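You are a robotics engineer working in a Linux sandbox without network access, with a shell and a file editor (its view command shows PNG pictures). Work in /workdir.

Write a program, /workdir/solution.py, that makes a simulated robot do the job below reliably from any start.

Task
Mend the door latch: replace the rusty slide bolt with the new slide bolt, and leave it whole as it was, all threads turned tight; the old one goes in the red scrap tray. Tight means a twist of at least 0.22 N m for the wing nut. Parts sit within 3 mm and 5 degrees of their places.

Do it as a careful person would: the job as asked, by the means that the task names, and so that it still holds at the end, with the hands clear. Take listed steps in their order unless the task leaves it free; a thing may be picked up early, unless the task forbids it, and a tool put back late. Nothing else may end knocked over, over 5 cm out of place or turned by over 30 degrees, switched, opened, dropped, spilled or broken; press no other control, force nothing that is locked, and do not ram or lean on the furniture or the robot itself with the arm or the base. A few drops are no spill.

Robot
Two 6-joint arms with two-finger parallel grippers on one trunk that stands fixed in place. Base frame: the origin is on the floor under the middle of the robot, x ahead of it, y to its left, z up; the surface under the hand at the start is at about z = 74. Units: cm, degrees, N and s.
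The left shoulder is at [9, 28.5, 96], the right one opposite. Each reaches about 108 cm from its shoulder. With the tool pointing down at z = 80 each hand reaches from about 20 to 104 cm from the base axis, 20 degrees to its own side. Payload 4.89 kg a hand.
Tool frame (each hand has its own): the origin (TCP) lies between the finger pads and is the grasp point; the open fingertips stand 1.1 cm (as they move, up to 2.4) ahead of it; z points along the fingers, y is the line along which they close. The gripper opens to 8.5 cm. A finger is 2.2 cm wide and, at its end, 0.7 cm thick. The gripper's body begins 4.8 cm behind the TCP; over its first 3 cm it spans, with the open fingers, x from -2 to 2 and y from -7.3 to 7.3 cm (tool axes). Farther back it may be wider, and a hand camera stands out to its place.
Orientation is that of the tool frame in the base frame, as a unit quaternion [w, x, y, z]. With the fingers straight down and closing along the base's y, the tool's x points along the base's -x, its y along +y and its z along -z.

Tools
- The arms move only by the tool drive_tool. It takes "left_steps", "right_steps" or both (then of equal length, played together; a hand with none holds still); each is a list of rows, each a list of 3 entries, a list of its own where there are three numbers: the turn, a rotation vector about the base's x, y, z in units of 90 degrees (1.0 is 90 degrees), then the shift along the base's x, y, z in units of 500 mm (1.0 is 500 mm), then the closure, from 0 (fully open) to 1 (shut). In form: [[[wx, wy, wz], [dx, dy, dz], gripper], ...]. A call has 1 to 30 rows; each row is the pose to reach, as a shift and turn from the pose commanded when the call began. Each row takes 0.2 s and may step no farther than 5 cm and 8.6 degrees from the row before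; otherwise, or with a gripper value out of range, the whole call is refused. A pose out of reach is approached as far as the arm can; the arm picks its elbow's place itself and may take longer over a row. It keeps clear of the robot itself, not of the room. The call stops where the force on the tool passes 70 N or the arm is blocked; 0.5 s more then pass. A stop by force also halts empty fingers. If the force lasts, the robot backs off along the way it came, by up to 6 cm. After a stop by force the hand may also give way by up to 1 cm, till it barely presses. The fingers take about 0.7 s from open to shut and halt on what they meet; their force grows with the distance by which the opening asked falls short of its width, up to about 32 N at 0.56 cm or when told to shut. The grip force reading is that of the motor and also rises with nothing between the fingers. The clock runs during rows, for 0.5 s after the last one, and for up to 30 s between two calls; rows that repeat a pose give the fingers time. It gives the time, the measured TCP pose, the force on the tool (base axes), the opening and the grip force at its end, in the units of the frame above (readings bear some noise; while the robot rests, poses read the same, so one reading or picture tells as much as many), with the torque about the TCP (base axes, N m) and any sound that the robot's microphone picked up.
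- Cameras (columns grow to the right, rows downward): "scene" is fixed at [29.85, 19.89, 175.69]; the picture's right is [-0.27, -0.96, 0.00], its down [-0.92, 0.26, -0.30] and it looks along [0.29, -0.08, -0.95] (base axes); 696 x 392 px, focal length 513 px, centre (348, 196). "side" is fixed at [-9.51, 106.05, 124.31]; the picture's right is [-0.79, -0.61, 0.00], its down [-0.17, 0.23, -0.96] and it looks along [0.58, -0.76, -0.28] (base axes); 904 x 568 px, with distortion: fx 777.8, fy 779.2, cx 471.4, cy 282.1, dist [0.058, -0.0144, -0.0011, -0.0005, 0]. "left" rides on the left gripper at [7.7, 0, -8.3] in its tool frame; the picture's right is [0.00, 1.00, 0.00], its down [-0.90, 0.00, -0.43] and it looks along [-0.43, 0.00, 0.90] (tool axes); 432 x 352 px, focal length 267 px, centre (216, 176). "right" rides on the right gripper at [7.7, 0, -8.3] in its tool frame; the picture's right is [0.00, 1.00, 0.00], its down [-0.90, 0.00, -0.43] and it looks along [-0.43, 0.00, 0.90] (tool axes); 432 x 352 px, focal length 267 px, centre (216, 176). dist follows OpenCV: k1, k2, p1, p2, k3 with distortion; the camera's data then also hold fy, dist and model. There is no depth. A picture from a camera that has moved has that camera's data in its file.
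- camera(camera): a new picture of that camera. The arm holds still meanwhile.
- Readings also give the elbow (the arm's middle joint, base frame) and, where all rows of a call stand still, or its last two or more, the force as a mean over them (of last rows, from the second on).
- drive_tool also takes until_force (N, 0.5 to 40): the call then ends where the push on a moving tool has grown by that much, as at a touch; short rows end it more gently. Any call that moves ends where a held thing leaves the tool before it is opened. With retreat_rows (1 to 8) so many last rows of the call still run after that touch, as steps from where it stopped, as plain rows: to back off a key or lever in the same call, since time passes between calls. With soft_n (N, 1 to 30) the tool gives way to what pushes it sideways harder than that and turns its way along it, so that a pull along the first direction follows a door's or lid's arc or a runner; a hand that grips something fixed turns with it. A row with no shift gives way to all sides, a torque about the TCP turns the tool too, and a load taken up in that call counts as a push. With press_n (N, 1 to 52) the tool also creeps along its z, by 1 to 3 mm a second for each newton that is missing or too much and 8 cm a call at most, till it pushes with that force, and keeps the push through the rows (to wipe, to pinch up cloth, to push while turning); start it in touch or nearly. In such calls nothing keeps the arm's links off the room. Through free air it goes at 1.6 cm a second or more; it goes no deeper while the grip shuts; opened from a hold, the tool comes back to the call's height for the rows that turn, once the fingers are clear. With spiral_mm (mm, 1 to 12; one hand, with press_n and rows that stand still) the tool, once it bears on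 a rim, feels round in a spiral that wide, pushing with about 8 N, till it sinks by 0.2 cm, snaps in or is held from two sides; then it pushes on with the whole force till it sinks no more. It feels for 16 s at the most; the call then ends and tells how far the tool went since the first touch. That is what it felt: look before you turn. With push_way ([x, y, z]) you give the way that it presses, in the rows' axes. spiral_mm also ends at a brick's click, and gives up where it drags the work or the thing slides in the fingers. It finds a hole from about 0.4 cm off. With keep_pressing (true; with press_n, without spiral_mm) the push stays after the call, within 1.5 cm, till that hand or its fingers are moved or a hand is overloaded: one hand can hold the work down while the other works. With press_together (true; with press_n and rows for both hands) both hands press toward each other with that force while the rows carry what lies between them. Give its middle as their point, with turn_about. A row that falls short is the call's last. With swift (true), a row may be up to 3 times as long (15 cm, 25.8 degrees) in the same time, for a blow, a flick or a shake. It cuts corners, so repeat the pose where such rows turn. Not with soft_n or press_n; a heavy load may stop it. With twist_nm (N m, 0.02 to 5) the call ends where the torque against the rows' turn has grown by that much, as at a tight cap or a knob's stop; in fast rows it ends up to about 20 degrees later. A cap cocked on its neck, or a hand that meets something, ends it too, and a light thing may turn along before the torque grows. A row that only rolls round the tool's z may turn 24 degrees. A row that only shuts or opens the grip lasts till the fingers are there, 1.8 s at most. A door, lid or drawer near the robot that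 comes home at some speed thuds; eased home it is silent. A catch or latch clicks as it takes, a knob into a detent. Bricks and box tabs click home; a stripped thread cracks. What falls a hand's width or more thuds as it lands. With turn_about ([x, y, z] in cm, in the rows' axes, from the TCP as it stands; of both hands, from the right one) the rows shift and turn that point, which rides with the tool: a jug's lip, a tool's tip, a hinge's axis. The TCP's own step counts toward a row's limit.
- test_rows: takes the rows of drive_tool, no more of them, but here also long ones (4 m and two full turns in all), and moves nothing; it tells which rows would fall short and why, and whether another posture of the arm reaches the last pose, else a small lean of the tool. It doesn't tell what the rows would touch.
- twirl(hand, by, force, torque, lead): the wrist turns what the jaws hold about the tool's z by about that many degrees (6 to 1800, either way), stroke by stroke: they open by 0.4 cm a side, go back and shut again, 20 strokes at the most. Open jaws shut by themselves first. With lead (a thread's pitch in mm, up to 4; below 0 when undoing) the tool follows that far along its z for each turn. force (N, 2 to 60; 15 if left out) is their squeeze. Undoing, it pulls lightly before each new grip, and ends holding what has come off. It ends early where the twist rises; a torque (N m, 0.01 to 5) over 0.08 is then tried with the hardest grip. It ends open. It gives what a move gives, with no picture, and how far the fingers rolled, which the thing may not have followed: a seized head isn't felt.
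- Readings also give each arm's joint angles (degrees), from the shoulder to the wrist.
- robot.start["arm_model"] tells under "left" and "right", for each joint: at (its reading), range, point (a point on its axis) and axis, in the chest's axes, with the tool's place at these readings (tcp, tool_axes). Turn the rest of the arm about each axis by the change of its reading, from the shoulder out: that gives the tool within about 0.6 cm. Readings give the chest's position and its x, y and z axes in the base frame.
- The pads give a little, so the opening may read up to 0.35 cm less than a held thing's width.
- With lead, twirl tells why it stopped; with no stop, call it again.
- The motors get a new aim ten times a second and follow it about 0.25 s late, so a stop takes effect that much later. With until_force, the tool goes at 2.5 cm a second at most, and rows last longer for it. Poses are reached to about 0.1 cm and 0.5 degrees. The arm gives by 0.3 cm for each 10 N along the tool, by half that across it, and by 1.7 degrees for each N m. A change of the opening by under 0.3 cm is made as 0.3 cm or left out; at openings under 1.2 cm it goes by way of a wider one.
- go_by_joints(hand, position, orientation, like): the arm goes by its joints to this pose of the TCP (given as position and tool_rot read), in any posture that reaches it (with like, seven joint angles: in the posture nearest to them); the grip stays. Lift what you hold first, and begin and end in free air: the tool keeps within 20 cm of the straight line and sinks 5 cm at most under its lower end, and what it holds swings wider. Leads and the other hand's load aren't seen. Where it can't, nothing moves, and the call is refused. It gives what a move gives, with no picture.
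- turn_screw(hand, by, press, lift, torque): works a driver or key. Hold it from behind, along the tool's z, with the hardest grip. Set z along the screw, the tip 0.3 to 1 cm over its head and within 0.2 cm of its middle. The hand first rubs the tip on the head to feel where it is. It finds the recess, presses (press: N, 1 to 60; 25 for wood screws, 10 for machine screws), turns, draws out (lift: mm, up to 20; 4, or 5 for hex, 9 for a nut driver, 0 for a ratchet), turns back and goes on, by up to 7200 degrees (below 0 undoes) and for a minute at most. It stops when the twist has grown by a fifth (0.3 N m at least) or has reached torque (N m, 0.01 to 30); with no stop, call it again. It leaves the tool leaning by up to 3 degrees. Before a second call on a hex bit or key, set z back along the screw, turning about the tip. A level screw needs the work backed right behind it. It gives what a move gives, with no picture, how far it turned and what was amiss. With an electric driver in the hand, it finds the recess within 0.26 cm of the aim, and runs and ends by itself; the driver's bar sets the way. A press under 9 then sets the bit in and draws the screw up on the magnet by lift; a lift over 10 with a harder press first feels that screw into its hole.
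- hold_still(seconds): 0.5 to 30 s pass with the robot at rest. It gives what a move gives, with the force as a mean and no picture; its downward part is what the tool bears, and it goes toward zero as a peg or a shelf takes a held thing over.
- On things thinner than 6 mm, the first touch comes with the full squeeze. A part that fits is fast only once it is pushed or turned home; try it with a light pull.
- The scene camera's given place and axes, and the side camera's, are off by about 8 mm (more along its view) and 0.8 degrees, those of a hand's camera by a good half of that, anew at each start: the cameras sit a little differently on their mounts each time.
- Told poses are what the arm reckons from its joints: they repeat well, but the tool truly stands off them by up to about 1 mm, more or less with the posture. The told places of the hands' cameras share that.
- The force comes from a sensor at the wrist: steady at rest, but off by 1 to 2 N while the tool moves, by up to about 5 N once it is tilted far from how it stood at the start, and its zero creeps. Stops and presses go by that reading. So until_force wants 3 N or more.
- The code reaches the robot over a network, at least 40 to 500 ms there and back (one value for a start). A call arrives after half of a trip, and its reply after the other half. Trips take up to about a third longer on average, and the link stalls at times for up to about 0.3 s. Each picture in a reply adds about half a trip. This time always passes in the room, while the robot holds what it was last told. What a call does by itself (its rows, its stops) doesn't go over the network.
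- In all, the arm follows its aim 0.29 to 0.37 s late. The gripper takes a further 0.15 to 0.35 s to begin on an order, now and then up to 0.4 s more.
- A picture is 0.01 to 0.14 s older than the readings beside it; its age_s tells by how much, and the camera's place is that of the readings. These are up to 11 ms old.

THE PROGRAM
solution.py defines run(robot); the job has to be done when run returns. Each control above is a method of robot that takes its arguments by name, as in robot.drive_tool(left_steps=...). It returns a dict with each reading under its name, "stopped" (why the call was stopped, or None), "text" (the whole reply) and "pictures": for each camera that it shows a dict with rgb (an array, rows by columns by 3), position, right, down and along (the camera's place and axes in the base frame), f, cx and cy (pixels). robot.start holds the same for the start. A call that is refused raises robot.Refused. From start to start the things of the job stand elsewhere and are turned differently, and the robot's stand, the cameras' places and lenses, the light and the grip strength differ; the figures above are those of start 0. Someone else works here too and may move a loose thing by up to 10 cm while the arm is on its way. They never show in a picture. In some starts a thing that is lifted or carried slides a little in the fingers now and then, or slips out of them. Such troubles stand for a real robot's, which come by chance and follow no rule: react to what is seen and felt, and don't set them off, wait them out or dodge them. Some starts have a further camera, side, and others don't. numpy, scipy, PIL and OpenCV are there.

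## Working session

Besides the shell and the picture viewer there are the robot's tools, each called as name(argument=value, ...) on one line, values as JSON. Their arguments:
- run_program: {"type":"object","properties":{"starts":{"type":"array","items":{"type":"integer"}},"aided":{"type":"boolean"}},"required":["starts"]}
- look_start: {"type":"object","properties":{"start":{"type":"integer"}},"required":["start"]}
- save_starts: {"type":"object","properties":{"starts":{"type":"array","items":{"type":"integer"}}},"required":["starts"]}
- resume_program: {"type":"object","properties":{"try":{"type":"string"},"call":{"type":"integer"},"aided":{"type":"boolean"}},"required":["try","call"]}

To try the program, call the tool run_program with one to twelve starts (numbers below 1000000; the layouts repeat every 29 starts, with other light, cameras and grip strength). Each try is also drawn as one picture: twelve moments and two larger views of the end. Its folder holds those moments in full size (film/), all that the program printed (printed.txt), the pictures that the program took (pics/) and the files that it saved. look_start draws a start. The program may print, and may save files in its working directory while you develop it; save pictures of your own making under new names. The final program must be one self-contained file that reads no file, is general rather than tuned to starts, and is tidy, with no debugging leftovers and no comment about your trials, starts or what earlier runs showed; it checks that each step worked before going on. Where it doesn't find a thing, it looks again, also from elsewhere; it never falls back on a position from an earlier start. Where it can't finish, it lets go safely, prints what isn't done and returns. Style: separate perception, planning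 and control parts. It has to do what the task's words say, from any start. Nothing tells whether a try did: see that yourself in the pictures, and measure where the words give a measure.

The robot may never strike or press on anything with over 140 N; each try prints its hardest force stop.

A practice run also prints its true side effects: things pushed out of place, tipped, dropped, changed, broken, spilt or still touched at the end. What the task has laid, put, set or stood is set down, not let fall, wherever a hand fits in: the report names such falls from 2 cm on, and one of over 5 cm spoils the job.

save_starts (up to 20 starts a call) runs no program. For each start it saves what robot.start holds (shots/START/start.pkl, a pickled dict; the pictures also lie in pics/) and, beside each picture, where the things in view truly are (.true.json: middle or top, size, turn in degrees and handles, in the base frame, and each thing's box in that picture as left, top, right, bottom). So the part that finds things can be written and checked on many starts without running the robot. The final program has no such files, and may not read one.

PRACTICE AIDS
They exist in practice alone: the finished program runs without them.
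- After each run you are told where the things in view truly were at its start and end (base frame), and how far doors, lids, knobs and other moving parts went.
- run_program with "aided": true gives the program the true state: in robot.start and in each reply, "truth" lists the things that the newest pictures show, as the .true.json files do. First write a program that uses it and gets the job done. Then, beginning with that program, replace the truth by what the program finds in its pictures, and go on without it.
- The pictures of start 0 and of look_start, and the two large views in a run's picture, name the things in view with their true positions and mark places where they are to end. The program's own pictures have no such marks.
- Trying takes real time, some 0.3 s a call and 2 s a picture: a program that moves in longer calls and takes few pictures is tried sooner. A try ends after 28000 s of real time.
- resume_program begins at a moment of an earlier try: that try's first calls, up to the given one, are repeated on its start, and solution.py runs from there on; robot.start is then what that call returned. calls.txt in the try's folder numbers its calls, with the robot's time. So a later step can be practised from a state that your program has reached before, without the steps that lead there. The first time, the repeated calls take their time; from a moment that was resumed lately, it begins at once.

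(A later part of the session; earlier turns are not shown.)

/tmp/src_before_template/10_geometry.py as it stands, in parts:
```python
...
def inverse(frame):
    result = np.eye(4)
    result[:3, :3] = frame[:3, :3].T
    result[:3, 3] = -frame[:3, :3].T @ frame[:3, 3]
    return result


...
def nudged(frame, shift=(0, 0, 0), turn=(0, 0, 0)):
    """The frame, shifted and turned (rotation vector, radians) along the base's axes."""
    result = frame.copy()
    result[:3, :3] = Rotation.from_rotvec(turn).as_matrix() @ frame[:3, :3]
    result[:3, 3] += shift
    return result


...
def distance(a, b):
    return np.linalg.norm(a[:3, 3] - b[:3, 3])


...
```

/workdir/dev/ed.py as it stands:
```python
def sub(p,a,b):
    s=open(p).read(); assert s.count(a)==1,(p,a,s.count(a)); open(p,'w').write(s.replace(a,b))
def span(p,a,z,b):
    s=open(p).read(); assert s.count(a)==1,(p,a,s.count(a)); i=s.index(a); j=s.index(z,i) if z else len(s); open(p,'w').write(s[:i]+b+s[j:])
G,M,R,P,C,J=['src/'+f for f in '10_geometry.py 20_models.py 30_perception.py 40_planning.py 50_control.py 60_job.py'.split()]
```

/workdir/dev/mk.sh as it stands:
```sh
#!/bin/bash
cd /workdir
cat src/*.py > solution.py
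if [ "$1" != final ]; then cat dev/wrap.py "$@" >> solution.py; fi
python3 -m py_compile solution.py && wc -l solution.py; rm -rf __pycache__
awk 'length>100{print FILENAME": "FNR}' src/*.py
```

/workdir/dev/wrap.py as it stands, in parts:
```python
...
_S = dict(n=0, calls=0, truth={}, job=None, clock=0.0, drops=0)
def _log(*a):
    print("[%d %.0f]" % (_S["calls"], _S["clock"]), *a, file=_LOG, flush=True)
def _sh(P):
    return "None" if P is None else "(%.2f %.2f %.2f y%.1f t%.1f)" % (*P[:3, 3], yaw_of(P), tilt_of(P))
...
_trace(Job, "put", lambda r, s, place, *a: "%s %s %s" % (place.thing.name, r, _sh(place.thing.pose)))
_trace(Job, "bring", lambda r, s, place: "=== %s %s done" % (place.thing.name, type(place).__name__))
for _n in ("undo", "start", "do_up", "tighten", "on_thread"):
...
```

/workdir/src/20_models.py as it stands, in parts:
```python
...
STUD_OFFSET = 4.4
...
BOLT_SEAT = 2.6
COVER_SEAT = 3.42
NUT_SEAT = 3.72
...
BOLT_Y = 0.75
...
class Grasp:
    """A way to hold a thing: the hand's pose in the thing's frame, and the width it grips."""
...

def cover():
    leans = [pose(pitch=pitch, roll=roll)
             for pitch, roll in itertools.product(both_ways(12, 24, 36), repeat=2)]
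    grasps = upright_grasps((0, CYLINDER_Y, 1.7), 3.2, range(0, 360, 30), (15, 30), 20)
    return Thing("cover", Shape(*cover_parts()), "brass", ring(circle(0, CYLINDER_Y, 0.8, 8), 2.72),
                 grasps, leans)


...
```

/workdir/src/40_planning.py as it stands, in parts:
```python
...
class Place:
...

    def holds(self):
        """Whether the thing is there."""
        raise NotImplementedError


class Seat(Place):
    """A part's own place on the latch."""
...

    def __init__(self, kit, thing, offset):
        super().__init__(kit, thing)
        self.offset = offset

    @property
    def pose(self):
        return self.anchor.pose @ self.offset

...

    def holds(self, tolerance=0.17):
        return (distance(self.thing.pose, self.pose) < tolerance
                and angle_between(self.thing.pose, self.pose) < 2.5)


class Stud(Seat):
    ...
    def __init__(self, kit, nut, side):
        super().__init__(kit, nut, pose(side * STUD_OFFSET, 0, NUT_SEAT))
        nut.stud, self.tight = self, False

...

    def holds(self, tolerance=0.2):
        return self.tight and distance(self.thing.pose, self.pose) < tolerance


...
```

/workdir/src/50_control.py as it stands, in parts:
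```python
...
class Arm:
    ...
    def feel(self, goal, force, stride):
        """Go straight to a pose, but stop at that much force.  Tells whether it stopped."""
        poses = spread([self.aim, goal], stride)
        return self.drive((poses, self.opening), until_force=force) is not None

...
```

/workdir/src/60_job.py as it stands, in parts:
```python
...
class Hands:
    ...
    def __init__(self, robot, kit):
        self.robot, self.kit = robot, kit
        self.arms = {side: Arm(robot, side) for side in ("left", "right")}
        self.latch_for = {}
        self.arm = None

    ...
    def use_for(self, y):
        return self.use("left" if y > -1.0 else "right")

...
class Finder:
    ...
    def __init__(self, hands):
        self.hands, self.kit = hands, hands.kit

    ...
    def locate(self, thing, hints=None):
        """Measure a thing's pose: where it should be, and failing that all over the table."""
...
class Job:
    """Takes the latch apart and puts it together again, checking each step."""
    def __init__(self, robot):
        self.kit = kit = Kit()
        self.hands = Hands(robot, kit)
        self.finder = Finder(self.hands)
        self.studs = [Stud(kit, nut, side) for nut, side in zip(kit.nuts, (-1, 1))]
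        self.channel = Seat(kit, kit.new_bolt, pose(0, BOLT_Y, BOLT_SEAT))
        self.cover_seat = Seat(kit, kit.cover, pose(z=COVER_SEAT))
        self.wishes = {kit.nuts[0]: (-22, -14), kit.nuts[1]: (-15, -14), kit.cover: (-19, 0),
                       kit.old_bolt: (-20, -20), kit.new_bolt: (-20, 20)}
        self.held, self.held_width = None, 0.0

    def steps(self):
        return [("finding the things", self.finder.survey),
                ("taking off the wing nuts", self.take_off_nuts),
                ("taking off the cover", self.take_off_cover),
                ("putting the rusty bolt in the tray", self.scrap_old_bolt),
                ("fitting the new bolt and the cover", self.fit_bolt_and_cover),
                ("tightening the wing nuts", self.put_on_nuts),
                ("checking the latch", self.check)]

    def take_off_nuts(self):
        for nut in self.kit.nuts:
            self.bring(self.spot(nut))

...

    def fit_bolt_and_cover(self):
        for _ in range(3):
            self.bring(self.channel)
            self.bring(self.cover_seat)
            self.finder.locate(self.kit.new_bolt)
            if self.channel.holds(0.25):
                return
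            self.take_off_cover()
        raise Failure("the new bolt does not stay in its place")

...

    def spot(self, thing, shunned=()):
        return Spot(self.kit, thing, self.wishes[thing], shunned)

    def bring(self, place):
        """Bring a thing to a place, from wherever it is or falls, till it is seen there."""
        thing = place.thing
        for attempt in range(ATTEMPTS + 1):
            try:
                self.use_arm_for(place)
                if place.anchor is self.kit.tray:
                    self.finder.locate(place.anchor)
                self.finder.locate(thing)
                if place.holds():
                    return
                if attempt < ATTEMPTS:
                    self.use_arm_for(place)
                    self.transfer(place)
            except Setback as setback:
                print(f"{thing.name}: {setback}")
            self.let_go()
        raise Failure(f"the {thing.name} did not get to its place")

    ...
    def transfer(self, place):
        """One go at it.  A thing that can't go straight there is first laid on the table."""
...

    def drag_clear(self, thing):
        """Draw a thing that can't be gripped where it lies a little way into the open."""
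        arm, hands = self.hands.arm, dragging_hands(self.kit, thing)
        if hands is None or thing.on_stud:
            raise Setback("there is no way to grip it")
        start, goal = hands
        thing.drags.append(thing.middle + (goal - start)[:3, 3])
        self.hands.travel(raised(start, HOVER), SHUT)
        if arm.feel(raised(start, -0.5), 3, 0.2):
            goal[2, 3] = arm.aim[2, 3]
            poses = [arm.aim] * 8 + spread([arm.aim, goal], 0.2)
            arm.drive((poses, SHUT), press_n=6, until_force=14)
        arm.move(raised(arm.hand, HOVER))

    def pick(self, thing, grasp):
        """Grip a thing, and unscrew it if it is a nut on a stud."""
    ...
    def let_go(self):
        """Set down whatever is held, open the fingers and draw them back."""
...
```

run_program(starts=[378,400,401,402,403,404,405,406,407,408,409,410], aided=true)

```text
start 378: the program ran to its end; ended at 100 s after 82 calls; force stops 0; side effects: none; picture: runs/023_start378/film.png
truly, at the start (base frame, cm): new slide bolt middle [73.1, 25.3, 76.0], turned -78.0 degrees; latch cover middle [74.5, -5.0, 78.7], turned -90.0 degrees; wing nut middle [70.1, -5.0, 78.8], turned -90.0 degrees; wing nut middle [78.9, -5.0, 78.8], turned -90.0 degrees; rusty slide bolt middle [74.5, -4.2, 78.6], turned -90.0 degrees; red scrap tray top [75.5, -32.5, 74.4], turned -90.0 degrees; red scrap tray middle [75.5, -32.5, 75.5], turned -90.0 degrees
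truly, at the end (base frame, cm): new slide bolt middle [73.1, 25.3, 76.0], turned -78.0 degrees; latch cover middle [74.5, -5.0, 78.7], turned -90.0 degrees; wing nut middle [70.1, -5.0, 78.8], turned -90.0 degrees; wing nut middle [78.9, -5.0, 78.8], turned -90.0 degrees; rusty slide bolt middle [74.5, -4.2, 78.6], turned -90.0 degrees; red scrap tray top [75.5, -32.5, 74.4], turned -90.0 degrees
board (74.54 -5.07 74.00 y0.1 t0.0) leaflet (87.60 -1.61 74.00 y0.7 t0.0) clar [np.float64(0.99), np.float64(1.0)]
The latch is mended.
calls 82 clock 99.7 pics 26

start 400: the program ran to its end; ended at 129 s after 95 calls; force stops 0; side effects: none; picture: runs/023_start400/film.png
truly, at the start (base frame, cm): new slide bolt middle [54.0, 26.0, 76.0], turned 80.0 degrees; latch cover middle [69.5, 0.0, 78.7], turned -90.0 degrees; wing nut middle [65.1, 0.0, 78.8], turned -90.0 degrees; wing nut middle [73.9, 0.0, 78.8], turned -90.0 degrees; rusty slide bolt middle [69.5, 0.8, 78.6], turned -90.0 degrees; red scrap tray top [70.5, -27.5, 74.4], turned -90.0 degrees; red scrap tray middle [70.5, -27.5, 75.5], turned -90.0 degrees; leaflet middle [92.2, 8.4, 87.3], turned -86.0 degrees
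truly, at the end (base frame, cm): new slide bolt middle [54.0, 26.0, 76.0], turned 80.0 degrees; latch cover middle [69.5, 0.0, 78.7], turned -90.0 degrees; wing nut middle [65.1, 0.0, 78.8], turned -90.0 degrees; wing nut middle [73.9, 0.0, 78.8], turned -90.0 degrees; rusty slide bolt middle [69.5, 0.8, 78.6], turned -90.0 degrees; red scrap tray top [70.5, -27.5, 74.4], turned -90.0 degrees
board (69.46 -0.00 74.00 y0.0 t0.0) leaflet (82.84 7.88 74.00 y3.8 t0.0) clar [np.float64(0.92), np.float64(0.9)]
The latch is mended.
calls 95 clock 128.5 pics 30

start 401: the program ran to its end; ended at 115 s after 81 calls; force stops 0; side effects: none; picture: runs/023_start401/film.png
truly, at the start (base frame, cm): new slide bolt middle [55.9, 21.3, 76.0], turned 38.0 degrees; latch cover middle [74.5, 0.0, 78.7], turned -90.0 degrees; wing nut middle [70.1, 0.0, 78.8], turned -90.0 degrees; wing nut middle [78.9, 0.0, 78.8], turned -90.0 degrees; rusty slide bolt middle [74.5, 0.8, 78.6], turned -90.0 degrees; red scrap tray top [75.5, -27.5, 74.4], turned -90.0 degrees; red scrap tray middle [75.5, -27.5, 75.5], turned -90.0 degrees
truly, at the end (base frame, cm): new slide bolt middle [55.9, 21.3, 76.0], turned 38.0 degrees; latch cover middle [74.5, 0.0, 78.7], turned -90.0 degrees; wing nut middle [70.1, 0.0, 78.8], turned -90.0 degrees; wing nut middle [78.9, 0.0, 78.8], turned -90.0 degrees; rusty slide bolt middle [74.5, 0.8, 78.6], turned -90.0 degrees; red scrap tray top [75.5, -27.5, 74.4], turned -90.0 degrees
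board (74.48 -0.02 74.00 y0.1 t0.0) leaflet (87.77 4.47 74.00 y12.0 t0.0) clar [np.float64(0.95), np.float64(0.97)]
The latch is mended.
calls 81 clock 115.1 pics 26

start 402: the program ran to its end; ended at 105 s after 81 calls; force stops 0; side effects: none; picture: runs/023_start402/film.png
truly, at the start (base frame, cm): new slide bolt middle [69.6, 39.6, 76.0], turned 30.0 degrees; latch cover middle [74.5, 0.0, 78.7], turned -90.0 degrees; wing nut middle [70.1, 0.0, 78.8], turned -90.0 degrees; wing nut middle [78.9, 0.0, 78.8], turned -90.0 degrees; rusty slide bolt middle [74.5, 0.8, 78.6], turned -90.0 degrees; red scrap tray top [75.5, -27.5, 74.4], turned -90.0 degrees; red scrap tray middle [75.5, -27.5, 75.5], turned -90.0 degrees
truly, at the end (base frame, cm): new slide bolt middle [69.6, 39.6, 76.0], turned 30.0 degrees; latch cover middle [74.5, 0.0, 78.7], turned -90.0 degrees; wing nut middle [70.1, 0.0, 78.8], turned -90.0 degrees; wing nut middle [78.9, 0.0, 78.8], turned -90.0 degrees; rusty slide bolt middle [74.5, 0.8, 78.6], turned -90.0 degrees; red scrap tray top [75.5, -27.5, 74.4], turned -90.0 degrees
board (74.55 0.02 74.00 y0.0 t0.0) leaflet (88.22 4.07 74.00 y12.3 t0.0) clar [np.float64(0.98), np.float64(0.96)]
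The latch is mended.
calls 81 clock 104.7 pics 26

start 403: the program ran to its end; ended at 99 s after 81 calls; force stops 0; side effects: none; picture: runs/023_start403/film.png
truly, at the start (base frame, cm): new slide bolt middle [62.9, 37.9, 76.0], turned -137.0 degrees; latch cover middle [69.5, 10.0, 78.7], turned -90.0 degrees; wing nut middle [65.1, 10.0, 78.8], turned -90.0 degrees; wing nut middle [73.9, 10.0, 78.8], turned -90.0 degrees; rusty slide bolt middle [69.5, 10.8, 78.6], turned -90.0 degrees; red scrap tray top [70.5, -17.5, 74.4], turned -90.0 degrees; red scrap tray middle [70.5, -17.5, 75.5], turned -90.0 degrees
truly, at the end (base frame, cm): new slide bolt middle [62.9, 37.9, 76.0], turned -137.0 degrees; latch cover middle [69.5, 10.0, 78.7], turned -90.0 degrees; wing nut middle [65.1, 10.0, 78.8], turned -90.0 degrees; wing nut middle [73.9, 10.0, 78.8], turned -90.0 degrees; rusty slide bolt middle [69.5, 10.8, 78.6], turned -90.0 degrees; red scrap tray top [70.5, -17.5, 74.4], turned -90.0 degrees
board (69.43 9.94 74.00 y-0.0 t0.0) leaflet (86.44 11.37 74.00 y0.0 t0.0) clar [np.float64(0.94), np.float64(0.91)]
The latch is mended.
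calls 81 clock 99.3 pics 26

start 404: the program ran to its end; ended at 105 s after 82 calls; force stops 0; side effects: none; picture: runs/023_start404/film.png
truly, at the start (base frame, cm): new slide bolt middle [54.6, 16.6, 76.0], turned -159.0 degrees; latch cover middle [69.5, -5.0, 78.7], turned -90.0 degrees; wing nut middle [65.1, -5.0, 78.8], turned -90.0 degrees; wing nut middle [73.9, -5.0, 78.8], turned -90.0 degrees; rusty slide bolt middle [69.5, -4.2, 78.6], turned -90.0 degrees; red scrap tray top [70.5, -32.5, 74.4], turned -90.0 degrees; red scrap tray middle [70.5, -32.5, 75.5], turned -90.0 degrees; leaflet middle [92.3, 0.6, 87.3], turned -76.0 degrees
truly, at the end (base frame, cm): new slide bolt middle [54.6, 16.6, 76.0], turned -159.0 degrees; latch cover middle [69.5, -5.0, 78.7], turned -90.0 degrees; wing nut middle [65.1, -5.0, 78.8], turned -90.0 degrees; wing nut middle [73.9, -5.0, 78.8], turned -90.0 degrees; rusty slide bolt middle [69.5, -4.2, 78.6], turned -90.0 degrees; red scrap tray top [70.5, -32.5, 74.4], turned -90.0 degrees
board (69.48 -5.00 74.00 y-0.0 t0.0) leaflet (83.12 -1.55 74.00 y13.9 t0.0) clar [np.float64(0.96), np.float64(0.96)]
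The latch is mended.
calls 82 clock 104.7 pics 26

start 405: the program ran to its end; ended at 112 s after 82 calls; force stops 0; side effects: none; picture: runs/023_start405/film.png
truly, at the start (base frame, cm): new slide bolt middle [48.5, 12.9, 76.0], turned -138.0 degrees; latch cover middle [64.5, -5.0, 78.7], turned -90.0 degrees; wing nut middle [60.1, -5.0, 78.8], turned -90.0 degrees; wing nut middle [68.9, -5.0, 78.8], turned -90.0 degrees; rusty slide bolt middle [64.5, -4.2, 78.6], turned -90.0 degrees; red scrap tray top [65.5, -32.5, 74.4], turned -90.0 degrees; red scrap tray middle [65.5, -32.5, 75.5], turned -90.0 degrees; leaflet middle [91.5, 2.2, 87.3], turned -93.0 degrees
truly, at the end (base frame, cm): new slide bolt middle [48.5, 12.9, 76.0], turned -138.0 degrees; latch cover middle [64.5, -5.0, 78.7], turned -90.0 degrees; wing nut middle [60.1, -5.0, 78.8], turned -90.0 degrees; wing nut middle [68.9, -5.0, 78.8], turned -90.0 degrees; rusty slide bolt middle [64.5, -4.2, 78.6], turned -90.0 degrees; red scrap tray top [65.5, -32.5, 74.4], turned -90.0 degrees; red scrap tray middle [65.5, -32.5, 75.5], turned -90.0 degrees
board (64.52 -4.96 74.00 y0.0 t0.0) leaflet (82.24 2.71 74.00 y-2.6 t0.0) clar [np.float64(0.97), np.float64(0.93)]
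The latch is mended.
calls 82 clock 112.2 pics 26

start 406: the program ran to its end; ended at 100 s after 81 calls; force stops 0; side effects: none; picture: runs/023_start406/film.png
truly, at the start (base frame, cm): new slide bolt middle [57.8, 30.5, 76.0], turned -159.0 degrees; latch cover middle [69.5, 10.0, 78.7], turned -90.0 degrees; wing nut middle [65.1, 10.0, 78.8], turned -90.0 degrees; wing nut middle [73.9, 10.0, 78.8], turned -90.0 degrees; rusty slide bolt middle [69.5, 10.8, 78.6], turned -90.0 degrees; red scrap tray top [70.5, -17.5, 74.4], turned -90.0 degrees; red scrap tray middle [70.5, -17.5, 75.5], turned -90.0 degrees
truly, at the end (base frame, cm): new slide bolt middle [57.8, 30.5, 76.0], turned -159.0 degrees; latch cover middle [69.5, 10.0, 78.7], turned -90.0 degrees; wing nut middle [65.1, 10.0, 78.8], turned -90.0 degrees; wing nut middle [73.9, 10.0, 78.8], turned -90.0 degrees; rusty slide bolt middle [69.5, 10.8, 78.6], turned -90.0 degrees; red scrap tray top [70.5, -17.5, 74.4], turned -90.0 degrees
board (69.58 9.98 74.00 y-0.0 t0.0) leaflet (83.47 15.63 74.00 y-3.3 t0.0) clar [np.float64(0.98), np.float64(1.0)]
The latch is mended.
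calls 81 clock 99.6 pics 26

start 407: the program ran to its end; ended at 110 s after 82 calls; force stops 0; side effects: none; picture: runs/023_start407/film.png
truly, at the start (base frame, cm): new slide bolt middle [73.1, 25.3, 76.0], turned -78.0 degrees; latch cover middle [74.5, -5.0, 78.7], turned -90.0 degrees; wing nut middle [70.1, -5.0, 78.8], turned -90.0 degrees; wing nut middle [78.9, -5.0, 78.8], turned -90.0 degrees; rusty slide bolt middle [74.5, -4.2, 78.6], turned -90.0 degrees; red scrap tray top [75.5, -32.5, 74.4], turned -90.0 degrees; red scrap tray middle [75.5, -32.5, 75.5], turned -90.0 degrees
truly, at the end (base frame, cm): new slide bolt middle [73.1, 25.3, 76.0], turned -78.0 degrees; latch cover middle [74.5, -5.0, 78.7], turned -90.0 degrees; wing nut middle [70.1, -5.0, 78.8], turned -90.0 degrees; wing nut middle [78.9, -5.0, 78.8], turned -90.0 degrees; rusty slide bolt middle [74.5, -4.2, 78.6], turned -90.0 degrees; red scrap tray top [75.5, -32.5, 74.4], turned -90.0 degrees
board (74.49 -5.01 74.00 y0.0 t0.0) leaflet (87.48 -1.64 74.00 y0.6 t0.0) clar [np.float64(0.89), np.float64(0.88)]
The latch is mended.
calls 82 clock 109.9 pics 26

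start 408: the program ran to its end; ended at 128 s after 81 calls; force stops 0; side effects: none; picture: runs/023_start408/film.png
truly, at the start (base frame, cm): new slide bolt middle [43.0, 23.5, 76.0], turned 92.0 degrees; latch cover middle [69.5, 10.0, 78.7], turned -90.0 degrees; wing nut middle [65.1, 10.0, 78.8], turned -90.0 degrees; wing nut middle [73.9, 10.0, 78.8], turned -90.0 degrees; rusty slide bolt middle [69.5, 10.8, 78.6], turned -90.0 degrees; red scrap tray top [70.5, -17.5, 74.4], turned -90.0 degrees; red scrap tray middle [70.5, -17.5, 75.5], turned -90.0 degrees
truly, at the end (base frame, cm): new slide bolt middle [43.0, 23.5, 76.0], turned 92.0 degrees; latch cover middle [69.5, 10.0, 78.7], turned -90.0 degrees; wing nut middle [65.1, 10.0, 78.8], turned -90.0 degrees; wing nut middle [73.9, 10.0, 78.8], turned -90.0 degrees; rusty slide bolt middle [69.5, 10.8, 78.6], turned -90.0 degrees; red scrap tray top [70.5, -17.5, 74.4], turned -90.0 degrees
board (69.46 10.02 74.00 y0.1 t0.0) leaflet (82.03 14.43 74.00 y4.0 t0.0) clar [np.float64(0.9), np.float64(0.96)]
The latch is mended.
calls 81 clock 128.0 pics 26

start 409: the program ran to its end; ended at 102 s after 82 calls; force stops 0; side effects: none; picture: runs/023_start409/film.png
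truly, at the start (base frame, cm): new slide bolt middle [63.7, 34.1, 76.0], turned -178.0 degrees; latch cover middle [74.5, -5.0, 78.7], turned -90.0 degrees; wing nut middle [70.1, -5.0, 78.8], turned -90.0 degrees; wing nut middle [78.9, -5.0, 78.8], turned -90.0 degrees; rusty slide bolt middle [74.5, -4.2, 78.6], turned -90.0 degrees; red scrap tray top [75.5, -32.5, 74.4], turned -90.0 degrees; red scrap tray middle [75.5, -32.5, 75.5], turned -90.0 degrees
truly, at the end (base frame, cm): new slide bolt middle [63.7, 34.1, 76.0], turned -178.0 degrees; latch cover middle [74.5, -5.0, 78.7], turned -90.0 degrees; wing nut middle [70.1, -5.0, 78.8], turned -90.0 degrees; wing nut middle [78.9, -5.0, 78.8], turned -90.0 degrees; rusty slide bolt middle [74.5, -4.2, 78.6], turned -90.0 degrees; red scrap tray top [75.5, -32.5, 74.4], turned -90.0 degrees
board (74.46 -4.90 74.00 y0.2 t0.0) leaflet (92.32 -8.67 74.00 y2.0 t0.0) clar [1, 1]
The latch is mended.
calls 82 clock 101.7 pics 26

start 410: the program ran to its end; ended at 97 s after 82 calls; force stops 0; side effects: none; picture: runs/023_start410/film.png
truly, at the start (base frame, cm): new slide bolt middle [48.4, 9.7, 76.0], turned 111.0 degrees; latch cover middle [69.5, -5.0, 78.7], turned -90.0 degrees; wing nut middle [65.1, -5.0, 78.8], turned -90.0 degrees; wing nut middle [73.9, -5.0, 78.8], turned -90.0 degrees; rusty slide bolt middle [69.5, -4.2, 78.6], turned -90.0 degrees; red scrap tray top [70.5, -32.5, 74.4], turned -90.0 degrees; red scrap tray middle [70.5, -32.5, 75.5], turned -90.0 degrees; leaflet middle [90.4, 2.5, 87.3], turned -90.0 degrees
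truly, at the end (base frame, cm): new slide bolt middle [48.4, 9.7, 76.0], turned 111.0 degrees; latch cover middle [69.5, -5.0, 78.7], turned -90.0 degrees; wing nut middle [65.1, -5.0, 78.8], turned -90.0 degrees; wing nut middle [73.9, -5.0, 78.8], turned -90.0 degrees; rusty slide bolt middle [69.5, -4.2, 78.6], turned -90.0 degrees; red scrap tray top [70.5, -32.5, 74.4], turned -90.0 degrees
board (69.53 -4.90 74.00 y-0.0 t0.0) leaflet (80.97 2.75 74.00 y-0.4 t0.0) clar [np.float64(0.91), np.float64(1.0)]
The latch is mended.
calls 82 clock 97.3 pics 26
```

```bash
cd /workdir; python3 - <<'E'
exec(open('dev/ed.py').read())
sub(M,'''def cover():
''','''def tab_grasp():
    """A bolt's tab can be gripped with the cover on, but is too far out to lift it by."""
    return Grasp(pose(0, 9.4, 3.6), (0, 9.4, 2.4), 0.65)


def cover():
''')
sub(P,'''    def __init__(self, kit, thing, offset):
        super().__init__(kit, thing)
        self.offset = offset
''','''    def __init__(self, kit, thing, offset, tolerance=0.17):
        super().__init__(kit, thing)
        self.offset, self.tolerance = offset, tolerance
''')
sub(P,'''    def holds(self, tolerance=0.17):
        return (distance(self.thing.pose, self.pose) < tolerance
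''','''    def holds(self):
        return (distance(self.thing.pose, self.pose) < self.tolerance
''')
sub(P,"super().__init__(kit, nut, pose(side * STUD_OFFSET, 0, NUT_SEAT))","super().__init__(kit, nut, pose(side * STUD_OFFSET, 0, NUT_SEAT), 0.2)")
sub(P,'''    def holds(self, tolerance=0.2):
        return self.tight and distance(self.thing.pose, self.pose) < tolerance''','''    def holds(self):
        return self.tight and distance(self.thing.pose, self.pose) < self.tolerance''')
sub(J,'''        self.channel = Seat(kit, kit.new_bolt, pose(0, BOLT_Y, BOLT_SEAT))
        self.cover_seat = Seat(kit, kit.cover, pose(z=COVER_SEAT))
''','')
span(J,'''                ("fitting the new bolt and the cover"''','''    def take_off_nuts''','''                ("laying in the new bolt", self.lay_in_new_bolt),
                ("putting on the cover", self.put_on_cover),
                ("tightening the wing nuts", self.put_on_nuts),
                ("checking the new bolt's place", self.set_new_bolt)]

''')
span(J,'''    def fit_bolt_and_cover''','''    def spot(''','''    def lay_in_new_bolt(self):
        self.bring(Seat(self.kit, self.kit.new_bolt, pose(0, BOLT_Y, BOLT_SEAT)))

    def put_on_cover(self):
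        self.bring(Seat(self.kit, self.kit.cover, pose(z=COVER_SEAT)))

    def put_on_nuts(self):
        for stud in reversed(self.studs):
            self.bring(stud)

    def set_new_bolt(self):
        """The covered bolt is free to slide, so the work since may have shifted it."""
        self.bring(Seat(self.kit, self.kit.new_bolt, pose(0, BOLT_Y, BOLT_SEAT), 0.22), self.slide)

''')
sub(J,"    def bring(self, place):","    def bring(self, place, means=None):")
sub(J,"                    self.transfer(place)\n","                    (means or self.transfer)(place)\n")
sub(J,'''    def drag_clear(self, thing):''','''    def slide(self, seat):
        """Push or pull the covered bolt along its channel to its seat."""
        arm = self.hands.arm
        self.pick(seat.thing, tab_grasp())
        self.held = None
        x, y, _ = (seat.pose - seat.thing.pose)[:3, 3]
        arm.feel(nudged(arm.aim, (x, y, 0)), 14, 0.2)

    def drag_clear(self, thing):''')
E
cat > dev/shove.py <<'E'


# ---- practice only: displace the covered bolt, and let the program set it back ----
def _shove(self):
    kit = self.kit
    kit.new_bolt, kit.old_bolt = kit.old_bolt, kit.new_bolt
    for dy in (1.2, -1.3, 0.45, -0.4):
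        self.hands.use_for(kit.board.pose[1, 3]); self.finder.locate(kit.new_bolt)
        self.slide(Seat(kit, kit.new_bolt, pose(0, BOLT_Y + dy, BOLT_SEAT))); self.let_go()
        _log("INJECT", dy)
        t = _S["clock"]; self.set_new_bolt()
        print("dy", dy, "%.0f s" % (_S["clock"] - t), _sh(inverse(kit.board.pose) @ kit.new_bolt.pose))
Job.steps = lambda self: [("survey", self.finder.survey), ("shove", lambda: _shove(self))]
E
dev/mk.sh dev/shove.py; grep -n "channel\|cover_seat" src/*.py dev/inject.py
```

```text
1842 solution.py
src/30_perception.py:302:        channels = np.full(len(points), DIRECTIONS)
src/30_perception.py:303:        channels[:len(tangents)] = direction_of(*transform(pose(yaw=yaw), tangents).T[:2])
src/30_perception.py:306:        for channel, (i, j, k) in zip(channels, (cells + (rim, rim, 0)).tolist()):
src/30_perception.py:307:            score += volume[channel, k:k + layers, i:i + size, j:j + size]
src/60_job.py:386:        """Push or pull the covered bolt along its channel to its seat."""
```

run_program(starts=[411,412,413,417,421,425], aided=true)

```text
start 411: the program ran to its end; ended at 158 s after 100 calls; force stops 0; side effects: none; picture: runs/024_start411/film.png
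truly, at the start (base frame, cm): new slide bolt middle [57.1, -6.9, 76.0], turned -45.0 degrees; latch cover middle [74.5, -10.0, 78.7], turned -90.0 degrees; wing nut middle [70.1, -10.0, 78.8], turned -90.0 degrees; wing nut middle [78.9, -10.0, 78.8], turned -90.0 degrees; rusty slide bolt middle [74.5, -9.2, 78.6], turned -90.0 degrees; red scrap tray top [75.5, -37.5, 74.4], turned -90.0 degrees; red scrap tray middle [75.5, -37.5, 75.5], turned -90.0 degrees
truly, at the end (base frame, cm): new slide bolt middle [57.1, -6.9, 76.0], turned -45.0 degrees; latch cover middle [74.5, -10.0, 78.7], turned -90.0 degrees; wing nut middle [70.1, -10.0, 78.8], turned -90.0 degrees; wing nut middle [78.9, -10.0, 78.8], turned -90.0 degrees; rusty slide bolt middle [74.5, -9.2, 78.6], turned -91.0 degrees; leaflet middle [100.7, -6.5, 87.3], turned -94.0 degrees; red scrap tray middle [75.5, -37.5, 75.5], turned -90.0 degrees
ion.py", line 1721, in run
    steps[0][1]()
    ~~~~~~~~~~~^^
  File "solution.py", line 1842, in <lambda>
    Job.steps = lambda self: [("survey", self.finder.survey), ("shove", lambda: _shove(self))]
                                                                                ~~~~~~^^^^^^
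  File "solution.py", line 1840, in _shove
    t = _S["clock"]; self.set_new_bolt()
                     ~~~~~~~~~~~~~~~~~^^
  File "solution.py", line 1528, in set_new_bolt
    self.bring(Seat(self.kit, self.kit.new_bolt, pose(0, BOLT_Y, BOLT_SEAT), 0.22), self.slide)
    ~~~~~~~~~~^^^^^^^^^^^^^^^^^^^^^^^^^^^^^^^^^^^^^^^^^^^^^^^^^^^^^^^^^^^^^^^^^^^^^^^^^^^^^^^^^
  File "solution.py", line 1801, in wrapper
    if after: _log(name, after(r, *a, **k), "cpu %.1f" % (_tm.process_time() - t))
                         ~~~~~^^^^^^^^^^^^
TypeError: <lambda>() takes 3 positional arguments but 4 were given

calls 100 clock 156.8 pics 30

start 412: the program ran to its end; ended at 168 s after 100 calls; force stops 0; side effects: none; picture: runs/024_start412/film.png
truly, at the start (base frame, cm): new slide bolt middle [72.6, 35.3, 76.0], turned 133.0 degrees; latch cover middle [69.5, 0.0, 78.7], turned -90.0 degrees; wing nut middle [65.1, 0.0, 78.8], turned -90.0 degrees; wing nut middle [73.9, 0.0, 78.8], turned -90.0 degrees; rusty slide bolt middle [69.5, 0.8, 78.6], turned -90.0 degrees; red scrap tray top [70.5, -27.5, 74.4], turned -90.0 degrees; red scrap tray middle [70.5, -27.5, 75.5], turned -90.0 degrees
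truly, at the end (base frame, cm): new slide bolt middle [72.6, 35.3, 76.0], turned 133.0 degrees; latch cover middle [69.5, 0.0, 78.7], turned -90.0 degrees; wing nut middle [65.1, 0.0, 78.8], turned -90.0 degrees; wing nut middle [73.9, 0.0, 78.8], turned -90.0 degrees; rusty slide bolt middle [69.5, 0.8, 78.6], turned -90.0 degrees; red scrap tray top [70.5, -27.5, 74.4], turned -90.0 degrees; leaflet middle [96.3, 5.0, 87.3], turned -93.0 degrees; red scrap tray middle [70.5, -27.5, 75.5], turned -90.0 degrees
ion.py", line 1721, in run
    steps[0][1]()
    ~~~~~~~~~~~^^
  File "solution.py", line 1842, in <lambda>
    Job.steps = lambda self: [("survey", self.finder.survey), ("shove", lambda: _shove(self))]
                                                                                ~~~~~~^^^^^^
  File "solution.py", line 1840, in _shove
    t = _S["clock"]; self.set_new_bolt()
                     ~~~~~~~~~~~~~~~~~^^
  File "solution.py", line 1528, in set_new_bolt
    self.bring(Seat(self.kit, self.kit.new_bolt, pose(0, BOLT_Y, BOLT_SEAT), 0.22), self.slide)
    ~~~~~~~~~~^^^^^^^^^^^^^^^^^^^^^^^^^^^^^^^^^^^^^^^^^^^^^^^^^^^^^^^^^^^^^^^^^^^^^^^^^^^^^^^^^
  File "solution.py", line 1801, in wrapper
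    if after: _log(name, after(r, *a, **k), "cpu %.1f" % (_tm.process_time() - t))
                         ~~~~~^^^^^^^^^^^^
TypeError: <lambda>() takes 3 positional arguments but 4 were given

calls 100 clock 167.5 pics 30

start 413: the program ran to its end; ended at 121 s after 100 calls; force stops 0; side effects: none; picture: runs/024_start413/film.png
truly, at the start (base frame, cm): new slide bolt middle [60.8, 23.2, 76.0], turned -167.0 degrees; latch cover middle [69.5, 5.0, 78.7], turned -90.0 degrees; wing nut middle [65.1, 5.0, 78.8], turned -90.0 degrees; wing nut middle [73.9, 5.0, 78.8], turned -90.0 degrees; rusty slide bolt middle [69.5, 5.8, 78.6], turned -90.0 degrees; red scrap tray top [70.5, -22.5, 74.4], turned -90.0 degrees; red scrap tray middle [70.5, -22.5, 75.5], turned -90.0 degrees; leaflet middle [97.6, 18.9, 87.3], turned -90.0 degrees
truly, at the end (base frame, cm): new slide bolt middle [60.8, 23.2, 76.0], turned -167.0 degrees; latch cover middle [69.5, 5.0, 78.7], turned -90.0 degrees; wing nut middle [65.1, 5.0, 78.8], turned -90.0 degrees; wing nut middle [73.9, 5.0, 78.8], turned -90.0 degrees; rusty slide bolt middle [69.4, 5.8, 78.6], turned -90.0 degrees; red scrap tray top [70.5, -22.5, 74.4], turned -90.0 degrees; leaflet middle [97.6, 18.9, 87.3], turned -90.0 degrees; red scrap tray middle [70.5, -22.5, 75.5], turned -90.0 degrees
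ion.py", line 1721, in run
    steps[0][1]()
    ~~~~~~~~~~~^^
  File "solution.py", line 1842, in <lambda>
    Job.steps = lambda self: [("survey", self.finder.survey), ("shove", lambda: _shove(self))]
                                                                                ~~~~~~^^^^^^
  File "solution.py", line 1840, in _shove
    t = _S["clock"]; self.set_new_bolt()
                     ~~~~~~~~~~~~~~~~~^^
  File "solution.py", line 1528, in set_new_bolt
    self.bring(Seat(self.kit, self.kit.new_bolt, pose(0, BOLT_Y, BOLT_SEAT), 0.22), self.slide)
    ~~~~~~~~~~^^^^^^^^^^^^^^^^^^^^^^^^^^^^^^^^^^^^^^^^^^^^^^^^^^^^^^^^^^^^^^^^^^^^^^^^^^^^^^^^^
  File "solution.py", line 1801, in wrapper
    if after: _log(name, after(r, *a, **k), "cpu %.1f" % (_tm.process_time() - t))
                         ~~~~~^^^^^^^^^^^^
TypeError: <lambda>() takes 3 positional arguments but 4 were given

calls 100 clock 120.7 pics 30

start 417: the program ran to its end; ended at 143 s after 107 calls; force stops 0; side effects: none; picture: runs/024_start417/film.png
truly, at the start (base frame, cm): new slide bolt middle [67.6, 31.0, 76.0], turned 39.0 degrees; latch cover middle [79.5, 10.0, 78.7], turned -90.0 degrees; wing nut middle [75.1, 10.0, 78.8], turned -90.0 degrees; wing nut middle [83.9, 10.0, 78.8], turned -90.0 degrees; rusty slide bolt middle [79.5, 10.8, 78.6], turned -90.0 degrees; red scrap tray top [80.5, -17.5, 74.4], turned -90.0 degrees; red scrap tray middle [80.5, -17.5, 75.5], turned -90.0 degrees
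truly, at the end (base frame, cm): new slide bolt middle [67.6, 31.0, 76.0], turned 39.0 degrees; latch cover middle [79.5, 10.0, 78.7], turned -90.0 degrees; wing nut middle [75.1, 10.0, 78.8], turned -90.0 degrees; wing nut middle [83.9, 10.0, 78.8], turned -90.0 degrees; rusty slide bolt middle [79.5, 10.7, 78.6], turned -90.0 degrees; red scrap tray top [80.5, -17.5, 74.4], turned -90.0 degrees; leaflet middle [107.1, 6.8, 87.3], turned -91.0 degrees; red scrap tray middle [80.5, -17.5, 75.5], turned -90.0 degrees
ion.py", line 1721, in run
    steps[0][1]()
    ~~~~~~~~~~~^^
  File "solution.py", line 1842, in <lambda>
    Job.steps = lambda self: [("survey", self.finder.survey), ("shove", lambda: _shove(self))]
                                                                                ~~~~~~^^^^^^
  File "solution.py", line 1840, in _shove
    t = _S["clock"]; self.set_new_bolt()
                     ~~~~~~~~~~~~~~~~~^^
  File "solution.py", line 1528, in set_new_bolt
    self.bring(Seat(self.kit, self.kit.new_bolt, pose(0, BOLT_Y, BOLT_SEAT), 0.22), self.slide)
    ~~~~~~~~~~^^^^^^^^^^^^^^^^^^^^^^^^^^^^^^^^^^^^^^^^^^^^^^^^^^^^^^^^^^^^^^^^^^^^^^^^^^^^^^^^^
  File "solution.py", line 1801, in wrapper
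    if after: _log(name, after(r, *a, **k), "cpu %.1f" % (_tm.process_time() - t))
                         ~~~~~^^^^^^^^^^^^
TypeError: <lambda>() takes 3 positional arguments but 4 were given

calls 107 clock 143.0 pics 30

start 421: the program ran to its end; ended at 156 s after 101 calls; force stops 0; side effects: none; picture: runs/024_start421/film.png
truly, at the start (base frame, cm): new slide bolt middle [46.8, 9.2, 76.0], turned -40.0 degrees; latch cover middle [74.5, -10.0, 78.7], turned -90.0 degrees; wing nut middle [70.1, -10.0, 78.8], turned -90.0 degrees; wing nut middle [78.9, -10.0, 78.8], turned -90.0 degrees; rusty slide bolt middle [74.5, -9.2, 78.6], turned -90.0 degrees; red scrap tray top [75.5, -37.5, 74.4], turned -90.0 degrees; red scrap tray middle [75.5, -37.5, 75.5], turned -90.0 degrees
truly, at the end (base frame, cm): new slide bolt middle [46.8, 9.2, 76.0], turned -40.0 degrees; latch cover middle [74.5, -10.0, 78.7], turned -90.0 degrees; wing nut middle [70.1, -10.0, 78.8], turned -90.0 degrees; wing nut middle [78.9, -10.0, 78.8], turned -90.0 degrees; rusty slide bolt middle [74.4, -9.3, 78.6], turned -90.0 degrees; red scrap tray top [75.5, -37.5, 74.4], turned -90.0 degrees; leaflet middle [97.0, 0.5, 87.3], turned -92.0 degrees; red scrap tray middle [75.5, -37.5, 75.5], turned -90.0 degrees
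ion.py", line 1721, in run
    steps[0][1]()
    ~~~~~~~~~~~^^
  File "solution.py", line 1842, in <lambda>
    Job.steps = lambda self: [("survey", self.finder.survey), ("shove", lambda: _shove(self))]
                                                                                ~~~~~~^^^^^^
  File "solution.py", line 1840, in _shove
    t = _S["clock"]; self.set_new_bolt()
                     ~~~~~~~~~~~~~~~~~^^
  File "solution.py", line 1528, in set_new_bolt
    self.bring(Seat(self.kit, self.kit.new_bolt, pose(0, BOLT_Y, BOLT_SEAT), 0.22), self.slide)
    ~~~~~~~~~~^^^^^^^^^^^^^^^^^^^^^^^^^^^^^^^^^^^^^^^^^^^^^^^^^^^^^^^^^^^^^^^^^^^^^^^^^^^^^^^^^
  File "solution.py", line 1801, in wrapper
    if after: _log(name, after(r, *a, **k), "cpu %.1f" % (_tm.process_time() - t))
                         ~~~~~^^^^^^^^^^^^
TypeError: <lambda>() takes 3 positional arguments but 4 were given

calls 101 clock 155.9 pics 30

start 425: the program ran to its end; ended at 148 s after 100 calls; force stops 0; side effects: none; picture: runs/024_start425/film.png
truly, at the start (base frame, cm): new slide bolt middle [90.7, 35.3, 76.0], turned -41.0 degrees; latch cover middle [74.5, 5.0, 78.7], turned -90.0 degrees; wing nut middle [70.1, 5.0, 78.8], turned -90.0 degrees; wing nut middle [78.9, 5.0, 78.8], turned -90.0 degrees; rusty slide bolt middle [74.5, 5.8, 78.6], turned -90.0 degrees; red scrap tray top [75.5, -22.5, 74.4], turned -90.0 degrees; red scrap tray middle [75.5, -22.5, 75.5], turned -90.0 degrees; leaflet middle [100.9, -2.1, 87.3], turned -91.0 degrees
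truly, at the end (base frame, cm): new slide bolt middle [90.7, 35.3, 76.0], turned -41.0 degrees; latch cover middle [74.5, 5.0, 78.7], turned -90.0 degrees; wing nut middle [70.1, 5.0, 78.8], turned -90.0 degrees; wing nut middle [78.9, 5.0, 78.8], turned -90.0 degrees; rusty slide bolt middle [74.5, 5.8, 78.6], turned -91.0 degrees; red scrap tray top [75.5, -22.5, 74.4], turned -90.0 degrees; leaflet middle [100.9, -2.1, 87.3], turned -91.0 degrees; red scrap tray middle [75.5, -22.5, 75.5], turned -90.0 degrees
ion.py", line 1721, in run
    steps[0][1]()
    ~~~~~~~~~~~^^
  File "solution.py", line 1842, in <lambda>
    Job.steps = lambda self: [("survey", self.finder.survey), ("shove", lambda: _shove(self))]
                                                                                ~~~~~~^^^^^^
  File "solution.py", line 1840, in _shove
    t = _S["clock"]; self.set_new_bolt()
                     ~~~~~~~~~~~~~~~~~^^
  File "solution.py", line 1528, in set_new_bolt
    self.bring(Seat(self.kit, self.kit.new_bolt, pose(0, BOLT_Y, BOLT_SEAT), 0.22), self.slide)
    ~~~~~~~~~~^^^^^^^^^^^^^^^^^^^^^^^^^^^^^^^^^^^^^^^^^^^^^^^^^^^^^^^^^^^^^^^^^^^^^^^^^^^^^^^^^
  File "solution.py", line 1801, in wrapper
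    if after: _log(name, after(r, *a, **k), "cpu %.1f" % (_tm.process_time() - t))
                         ~~~~~^^^^^^^^^^^^
TypeError: <lambda>() takes 3 positional arguments but 4 were given

calls 100 clock 147.8 pics 30
```

```bash
cd /workdir; sed -i 's/_trace(Job, "bring", lambda r, s, place: /_trace(Job, "bring", lambda r, s, place, *a: /' dev/wrap.py; for s in 411 417; do grep -E 'locate (rusty|new)|INJECT|slide|raised' runs/024_start$s/log.txt | cut -c1-190; done; grep -A16 INJECT runs/024_start421/log.txt | tail -9 | cut -c1-170; dev/mk.sh dev/shove.py
```

```text
[59 96] locate new bolt (57.13 -6.89 74.00 y44.8 t0.0) err [0.03 0.01 0.  ] yaw -0.2 truetilt 0.0 cpu 0.7
[66 104] locate rusty bolt (74.52 -9.23 76.60 y-0.1 t0.0) err [ 0.02 -0.03  0.  ] yaw -0.1 truetilt 0.0 cpu 0.2
[73 117]      r feel<slide 7 {'until_force': 14} (74.54 1.33 80.24 y-0.5 t0.3) w0.66 F [ 0.9 -1.5 -0.6] M [0.01 0.11 0.04]  
[75 121] INJECT 1.2
[83 130] locate rusty bolt (74.50 -8.03 76.60 y-0.5 t0.0) err [-0.   -0.03  0.  ] yaw -0.5 truetilt 0.0 cpu 1.2
[90 144]      r feel<slide 6 {'until_force': 14} (74.63 0.19 80.23 y-0.6 t0.2) w0.66 F [-0.2  1.  -0.4] M [-0.07  0.01 -0.03]  
[100 157] locate rusty bolt (74.54 -9.18 76.60 y-0.7 t0.0) err [0.04 0.02 0.  ] yaw 0.3 truetilt 0.0 cpu 1.0
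    self.bring(Seat(self.kit, self.kit.new_bolt, pose(0, BOLT_Y, BOLT_SEAT), 0.22), self.slide)
[66 88] locate new bolt (67.61 30.97 74.00 y129.5 t0.0) err [ 0.01 -0.03  0.  ] yaw 0.5 truetilt 0.0 cpu 0.7
[73 98] locate rusty bolt (79.54 10.79 76.60 y0.1 t0.0) err [ 0.04 -0.01  0.  ] yaw 0.1 truetilt 0.0 cpu 0.3
[80 108]      l feel<slide 7 {'until_force': 14} (79.49 21.37 80.21 y0.3 t0.0) w0.68 F [-1.  -1.8  0.1] M [ 0.1  -0.06 -0.06]  
[82 112] INJECT 1.2
[90 120] locate rusty bolt (79.56 12.02 76.60 y0.2 t0.0) err [ 0.06  0.02 -0.  ] yaw 0.2 truetilt 0.0 cpu 1.0
[97 132]      l feel<slide 7 {'until_force': 14} (79.57 20.19 80.19 y-0.1 t0.0) w0.68 F [-0.6  1.   0. ] M [-0.09 -0.06 -0.02]  
[107 143] locate rusty bolt (79.47 10.77 76.60 y-0.0 t0.0) err [-0.03  0.07  0.  ] yaw -0.0 truetilt 0.0 cpu 1.1
    self.bring(Seat(self.kit, self.kit.new_bolt, pose(0, BOLT_Y, BOLT_SEAT), 0.22), self.slide)
[84 127] fits   rusty bolt n16 0.58 (74.57 -5.51 76.46 y-178.8 t2.2) cpu 0.3
[84 127] recognise rusty bolt (74.48 -8.12 76.60 y0.2 t0.0) cpu 5.4
[84 127] fits   latch n1 0.76 (74.51 -10.01 74.00 y0.2 t0.0) cpu 0.0
[84 127] locate rusty bolt (74.48 -8.12 76.60 y0.2 t0.0) err [-0.02 -0.02 -0.  ] yaw 0.2 truetilt 0.0 cpu 5.5
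[85 135]      r move<travel 5  (74.41 1.28 84.21 y0.0 t0.4) w2.55 F [-0.1  0.5  0.2] M [-0.1  -0.04  0.03]  
[86 135]    pic 027_pick_r.pkl
[86 135] fits   rusty bolt n1 0.75 (74.48 -8.13 76.60 y0.1 t0.0) cpu 0.0
[87 136]      r move<pick 2  (74.41 1.28 83.20 y0.0 t0.4) w2.55 F [-0.1  0.1  0.4] M [-0.01 -0.03  0.  ]  
[88 139]      r feel<pick 8 {'until_force': 5} (74.51 1.30 80.26 y0.0 t0.4) w2.55 F [-0.1  0.2  0.5] M [-0.04 -0.01  0.04]  
1842 solution.py
```

run_program(starts=[411,417,425], aided=true)

```text
start 411: the program ran to its end; ended at 346 s after 224 calls; force stops 0; side effects: none; picture: runs/025_start411/film.png
truly, at the start (base frame, cm): new slide bolt middle [57.1, -6.9, 76.0], turned -45.0 degrees; latch cover middle [74.5, -10.0, 78.7], turned -90.0 degrees; wing nut middle [70.1, -10.0, 78.8], turned -90.0 degrees; wing nut middle [78.9, -10.0, 78.8], turned -90.0 degrees; rusty slide bolt middle [74.5, -9.2, 78.6], turned -90.0 degrees; red scrap tray top [75.5, -37.5, 74.4], turned -90.0 degrees; red scrap tray middle [75.5, -37.5, 75.5], turned -90.0 degrees
truly, at the end (base frame, cm): new slide bolt middle [57.1, -6.9, 76.0], turned -45.0 degrees; latch cover middle [74.5, -10.0, 78.7], turned -90.0 degrees; wing nut middle [70.1, -10.0, 78.8], turned -90.0 degrees; wing nut middle [78.9, -10.0, 78.8], turned -90.0 degrees; rusty slide bolt middle [74.5, -9.3, 78.6], turned -89.0 degrees; red scrap tray top [75.5, -37.5, 74.4], turned -90.0 degrees
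dy 1.2 40 s (-0.02 0.70 2.60 y-0.0 t0.0)
dy -1.3 36 s (-0.03 0.71 2.60 y0.2 t0.0)
dy 0.45 35 s (-0.04 0.78 2.60 y-0.0 t0.0)
dy -0.4 34 s (0.00 0.64 2.60 y0.5 t0.0)
The latch is mended.
calls 224 clock 346.2 pics 60

start 417: the program ran to its end; ended at 302 s after 231 calls; force stops 0; side effects: none; picture: runs/025_start417/film.png
truly, at the start (base frame, cm): new slide bolt middle [67.6, 31.0, 76.0], turned 39.0 degrees; latch cover middle [79.5, 10.0, 78.7], turned -90.0 degrees; wing nut middle [75.1, 10.0, 78.8], turned -90.0 degrees; wing nut middle [83.9, 10.0, 78.8], turned -90.0 degrees; rusty slide bolt middle [79.5, 10.8, 78.6], turned -90.0 degrees; red scrap tray top [80.5, -17.5, 74.4], turned -90.0 degrees; red scrap tray middle [80.5, -17.5, 75.5], turned -90.0 degrees
truly, at the end (base frame, cm): new slide bolt middle [67.6, 31.0, 76.0], turned 39.0 degrees; latch cover middle [79.5, 10.0, 78.7], turned -90.0 degrees; wing nut middle [75.1, 10.0, 78.8], turned -90.0 degrees; wing nut middle [83.9, 10.0, 78.8], turned -90.0 degrees; rusty slide bolt middle [79.5, 10.7, 78.6], turned -91.0 degrees; red scrap tray top [80.5, -17.5, 74.4], turned -90.0 degrees
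dy 1.2 31 s (0.00 0.74 2.60 y-0.5 t0.0)
dy -1.3 31 s (0.00 0.76 2.60 y-0.7 t0.0)
dy 0.45 30 s (-0.01 0.83 2.60 y-0.5 t0.0)
dy -0.4 29 s (0.02 0.75 2.60 y-0.7 t0.0)
The latch is mended.
calls 231 clock 302.3 pics 60

start 425: the program ran to its end; ended at 315 s after 224 calls; force stops 0; side effects: none; picture: runs/025_start425/film.png
truly, at the start (base frame, cm): new slide bolt middle [90.7, 35.3, 76.0], turned -41.0 degrees; latch cover middle [74.5, 5.0, 78.7], turned -90.0 degrees; wing nut middle [70.1, 5.0, 78.8], turned -90.0 degrees; wing nut middle [78.9, 5.0, 78.8], turned -90.0 degrees; rusty slide bolt middle [74.5, 5.8, 78.6], turned -90.0 degrees; red scrap tray top [75.5, -22.5, 74.4], turned -90.0 degrees; red scrap tray middle [75.5, -22.5, 75.5], turned -90.0 degrees; leaflet middle [100.9, -2.1, 87.3], turned -91.0 degrees
truly, at the end (base frame, cm): new slide bolt middle [90.7, 35.3, 76.0], turned -41.0 degrees; latch cover middle [74.5, 5.0, 78.7], turned -90.0 degrees; wing nut middle [70.1, 5.0, 78.8], turned -90.0 degrees; wing nut middle [78.9, 5.0, 78.8], turned -90.0 degrees; rusty slide bolt middle [74.5, 5.7, 78.6], turned -91.0 degrees; red scrap tray top [75.5, -22.5, 74.4], turned -90.0 degrees
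dy 1.2 33 s (-0.01 0.82 2.60 y-0.5 t0.0)
dy -1.3 33 s (0.00 0.78 2.60 y-0.6 t0.0)
dy 0.45 32 s (0.03 0.76 2.60 y-0.7 t0.0)
dy -0.4 32 s (0.02 0.73 2.60 y-0.7 t0.0)
The latch is mended.
calls 224 clock 315.4 pics 60
```

```bash
cd /workdir; dev/mk.sh
```

```text
1829 solution.py
```

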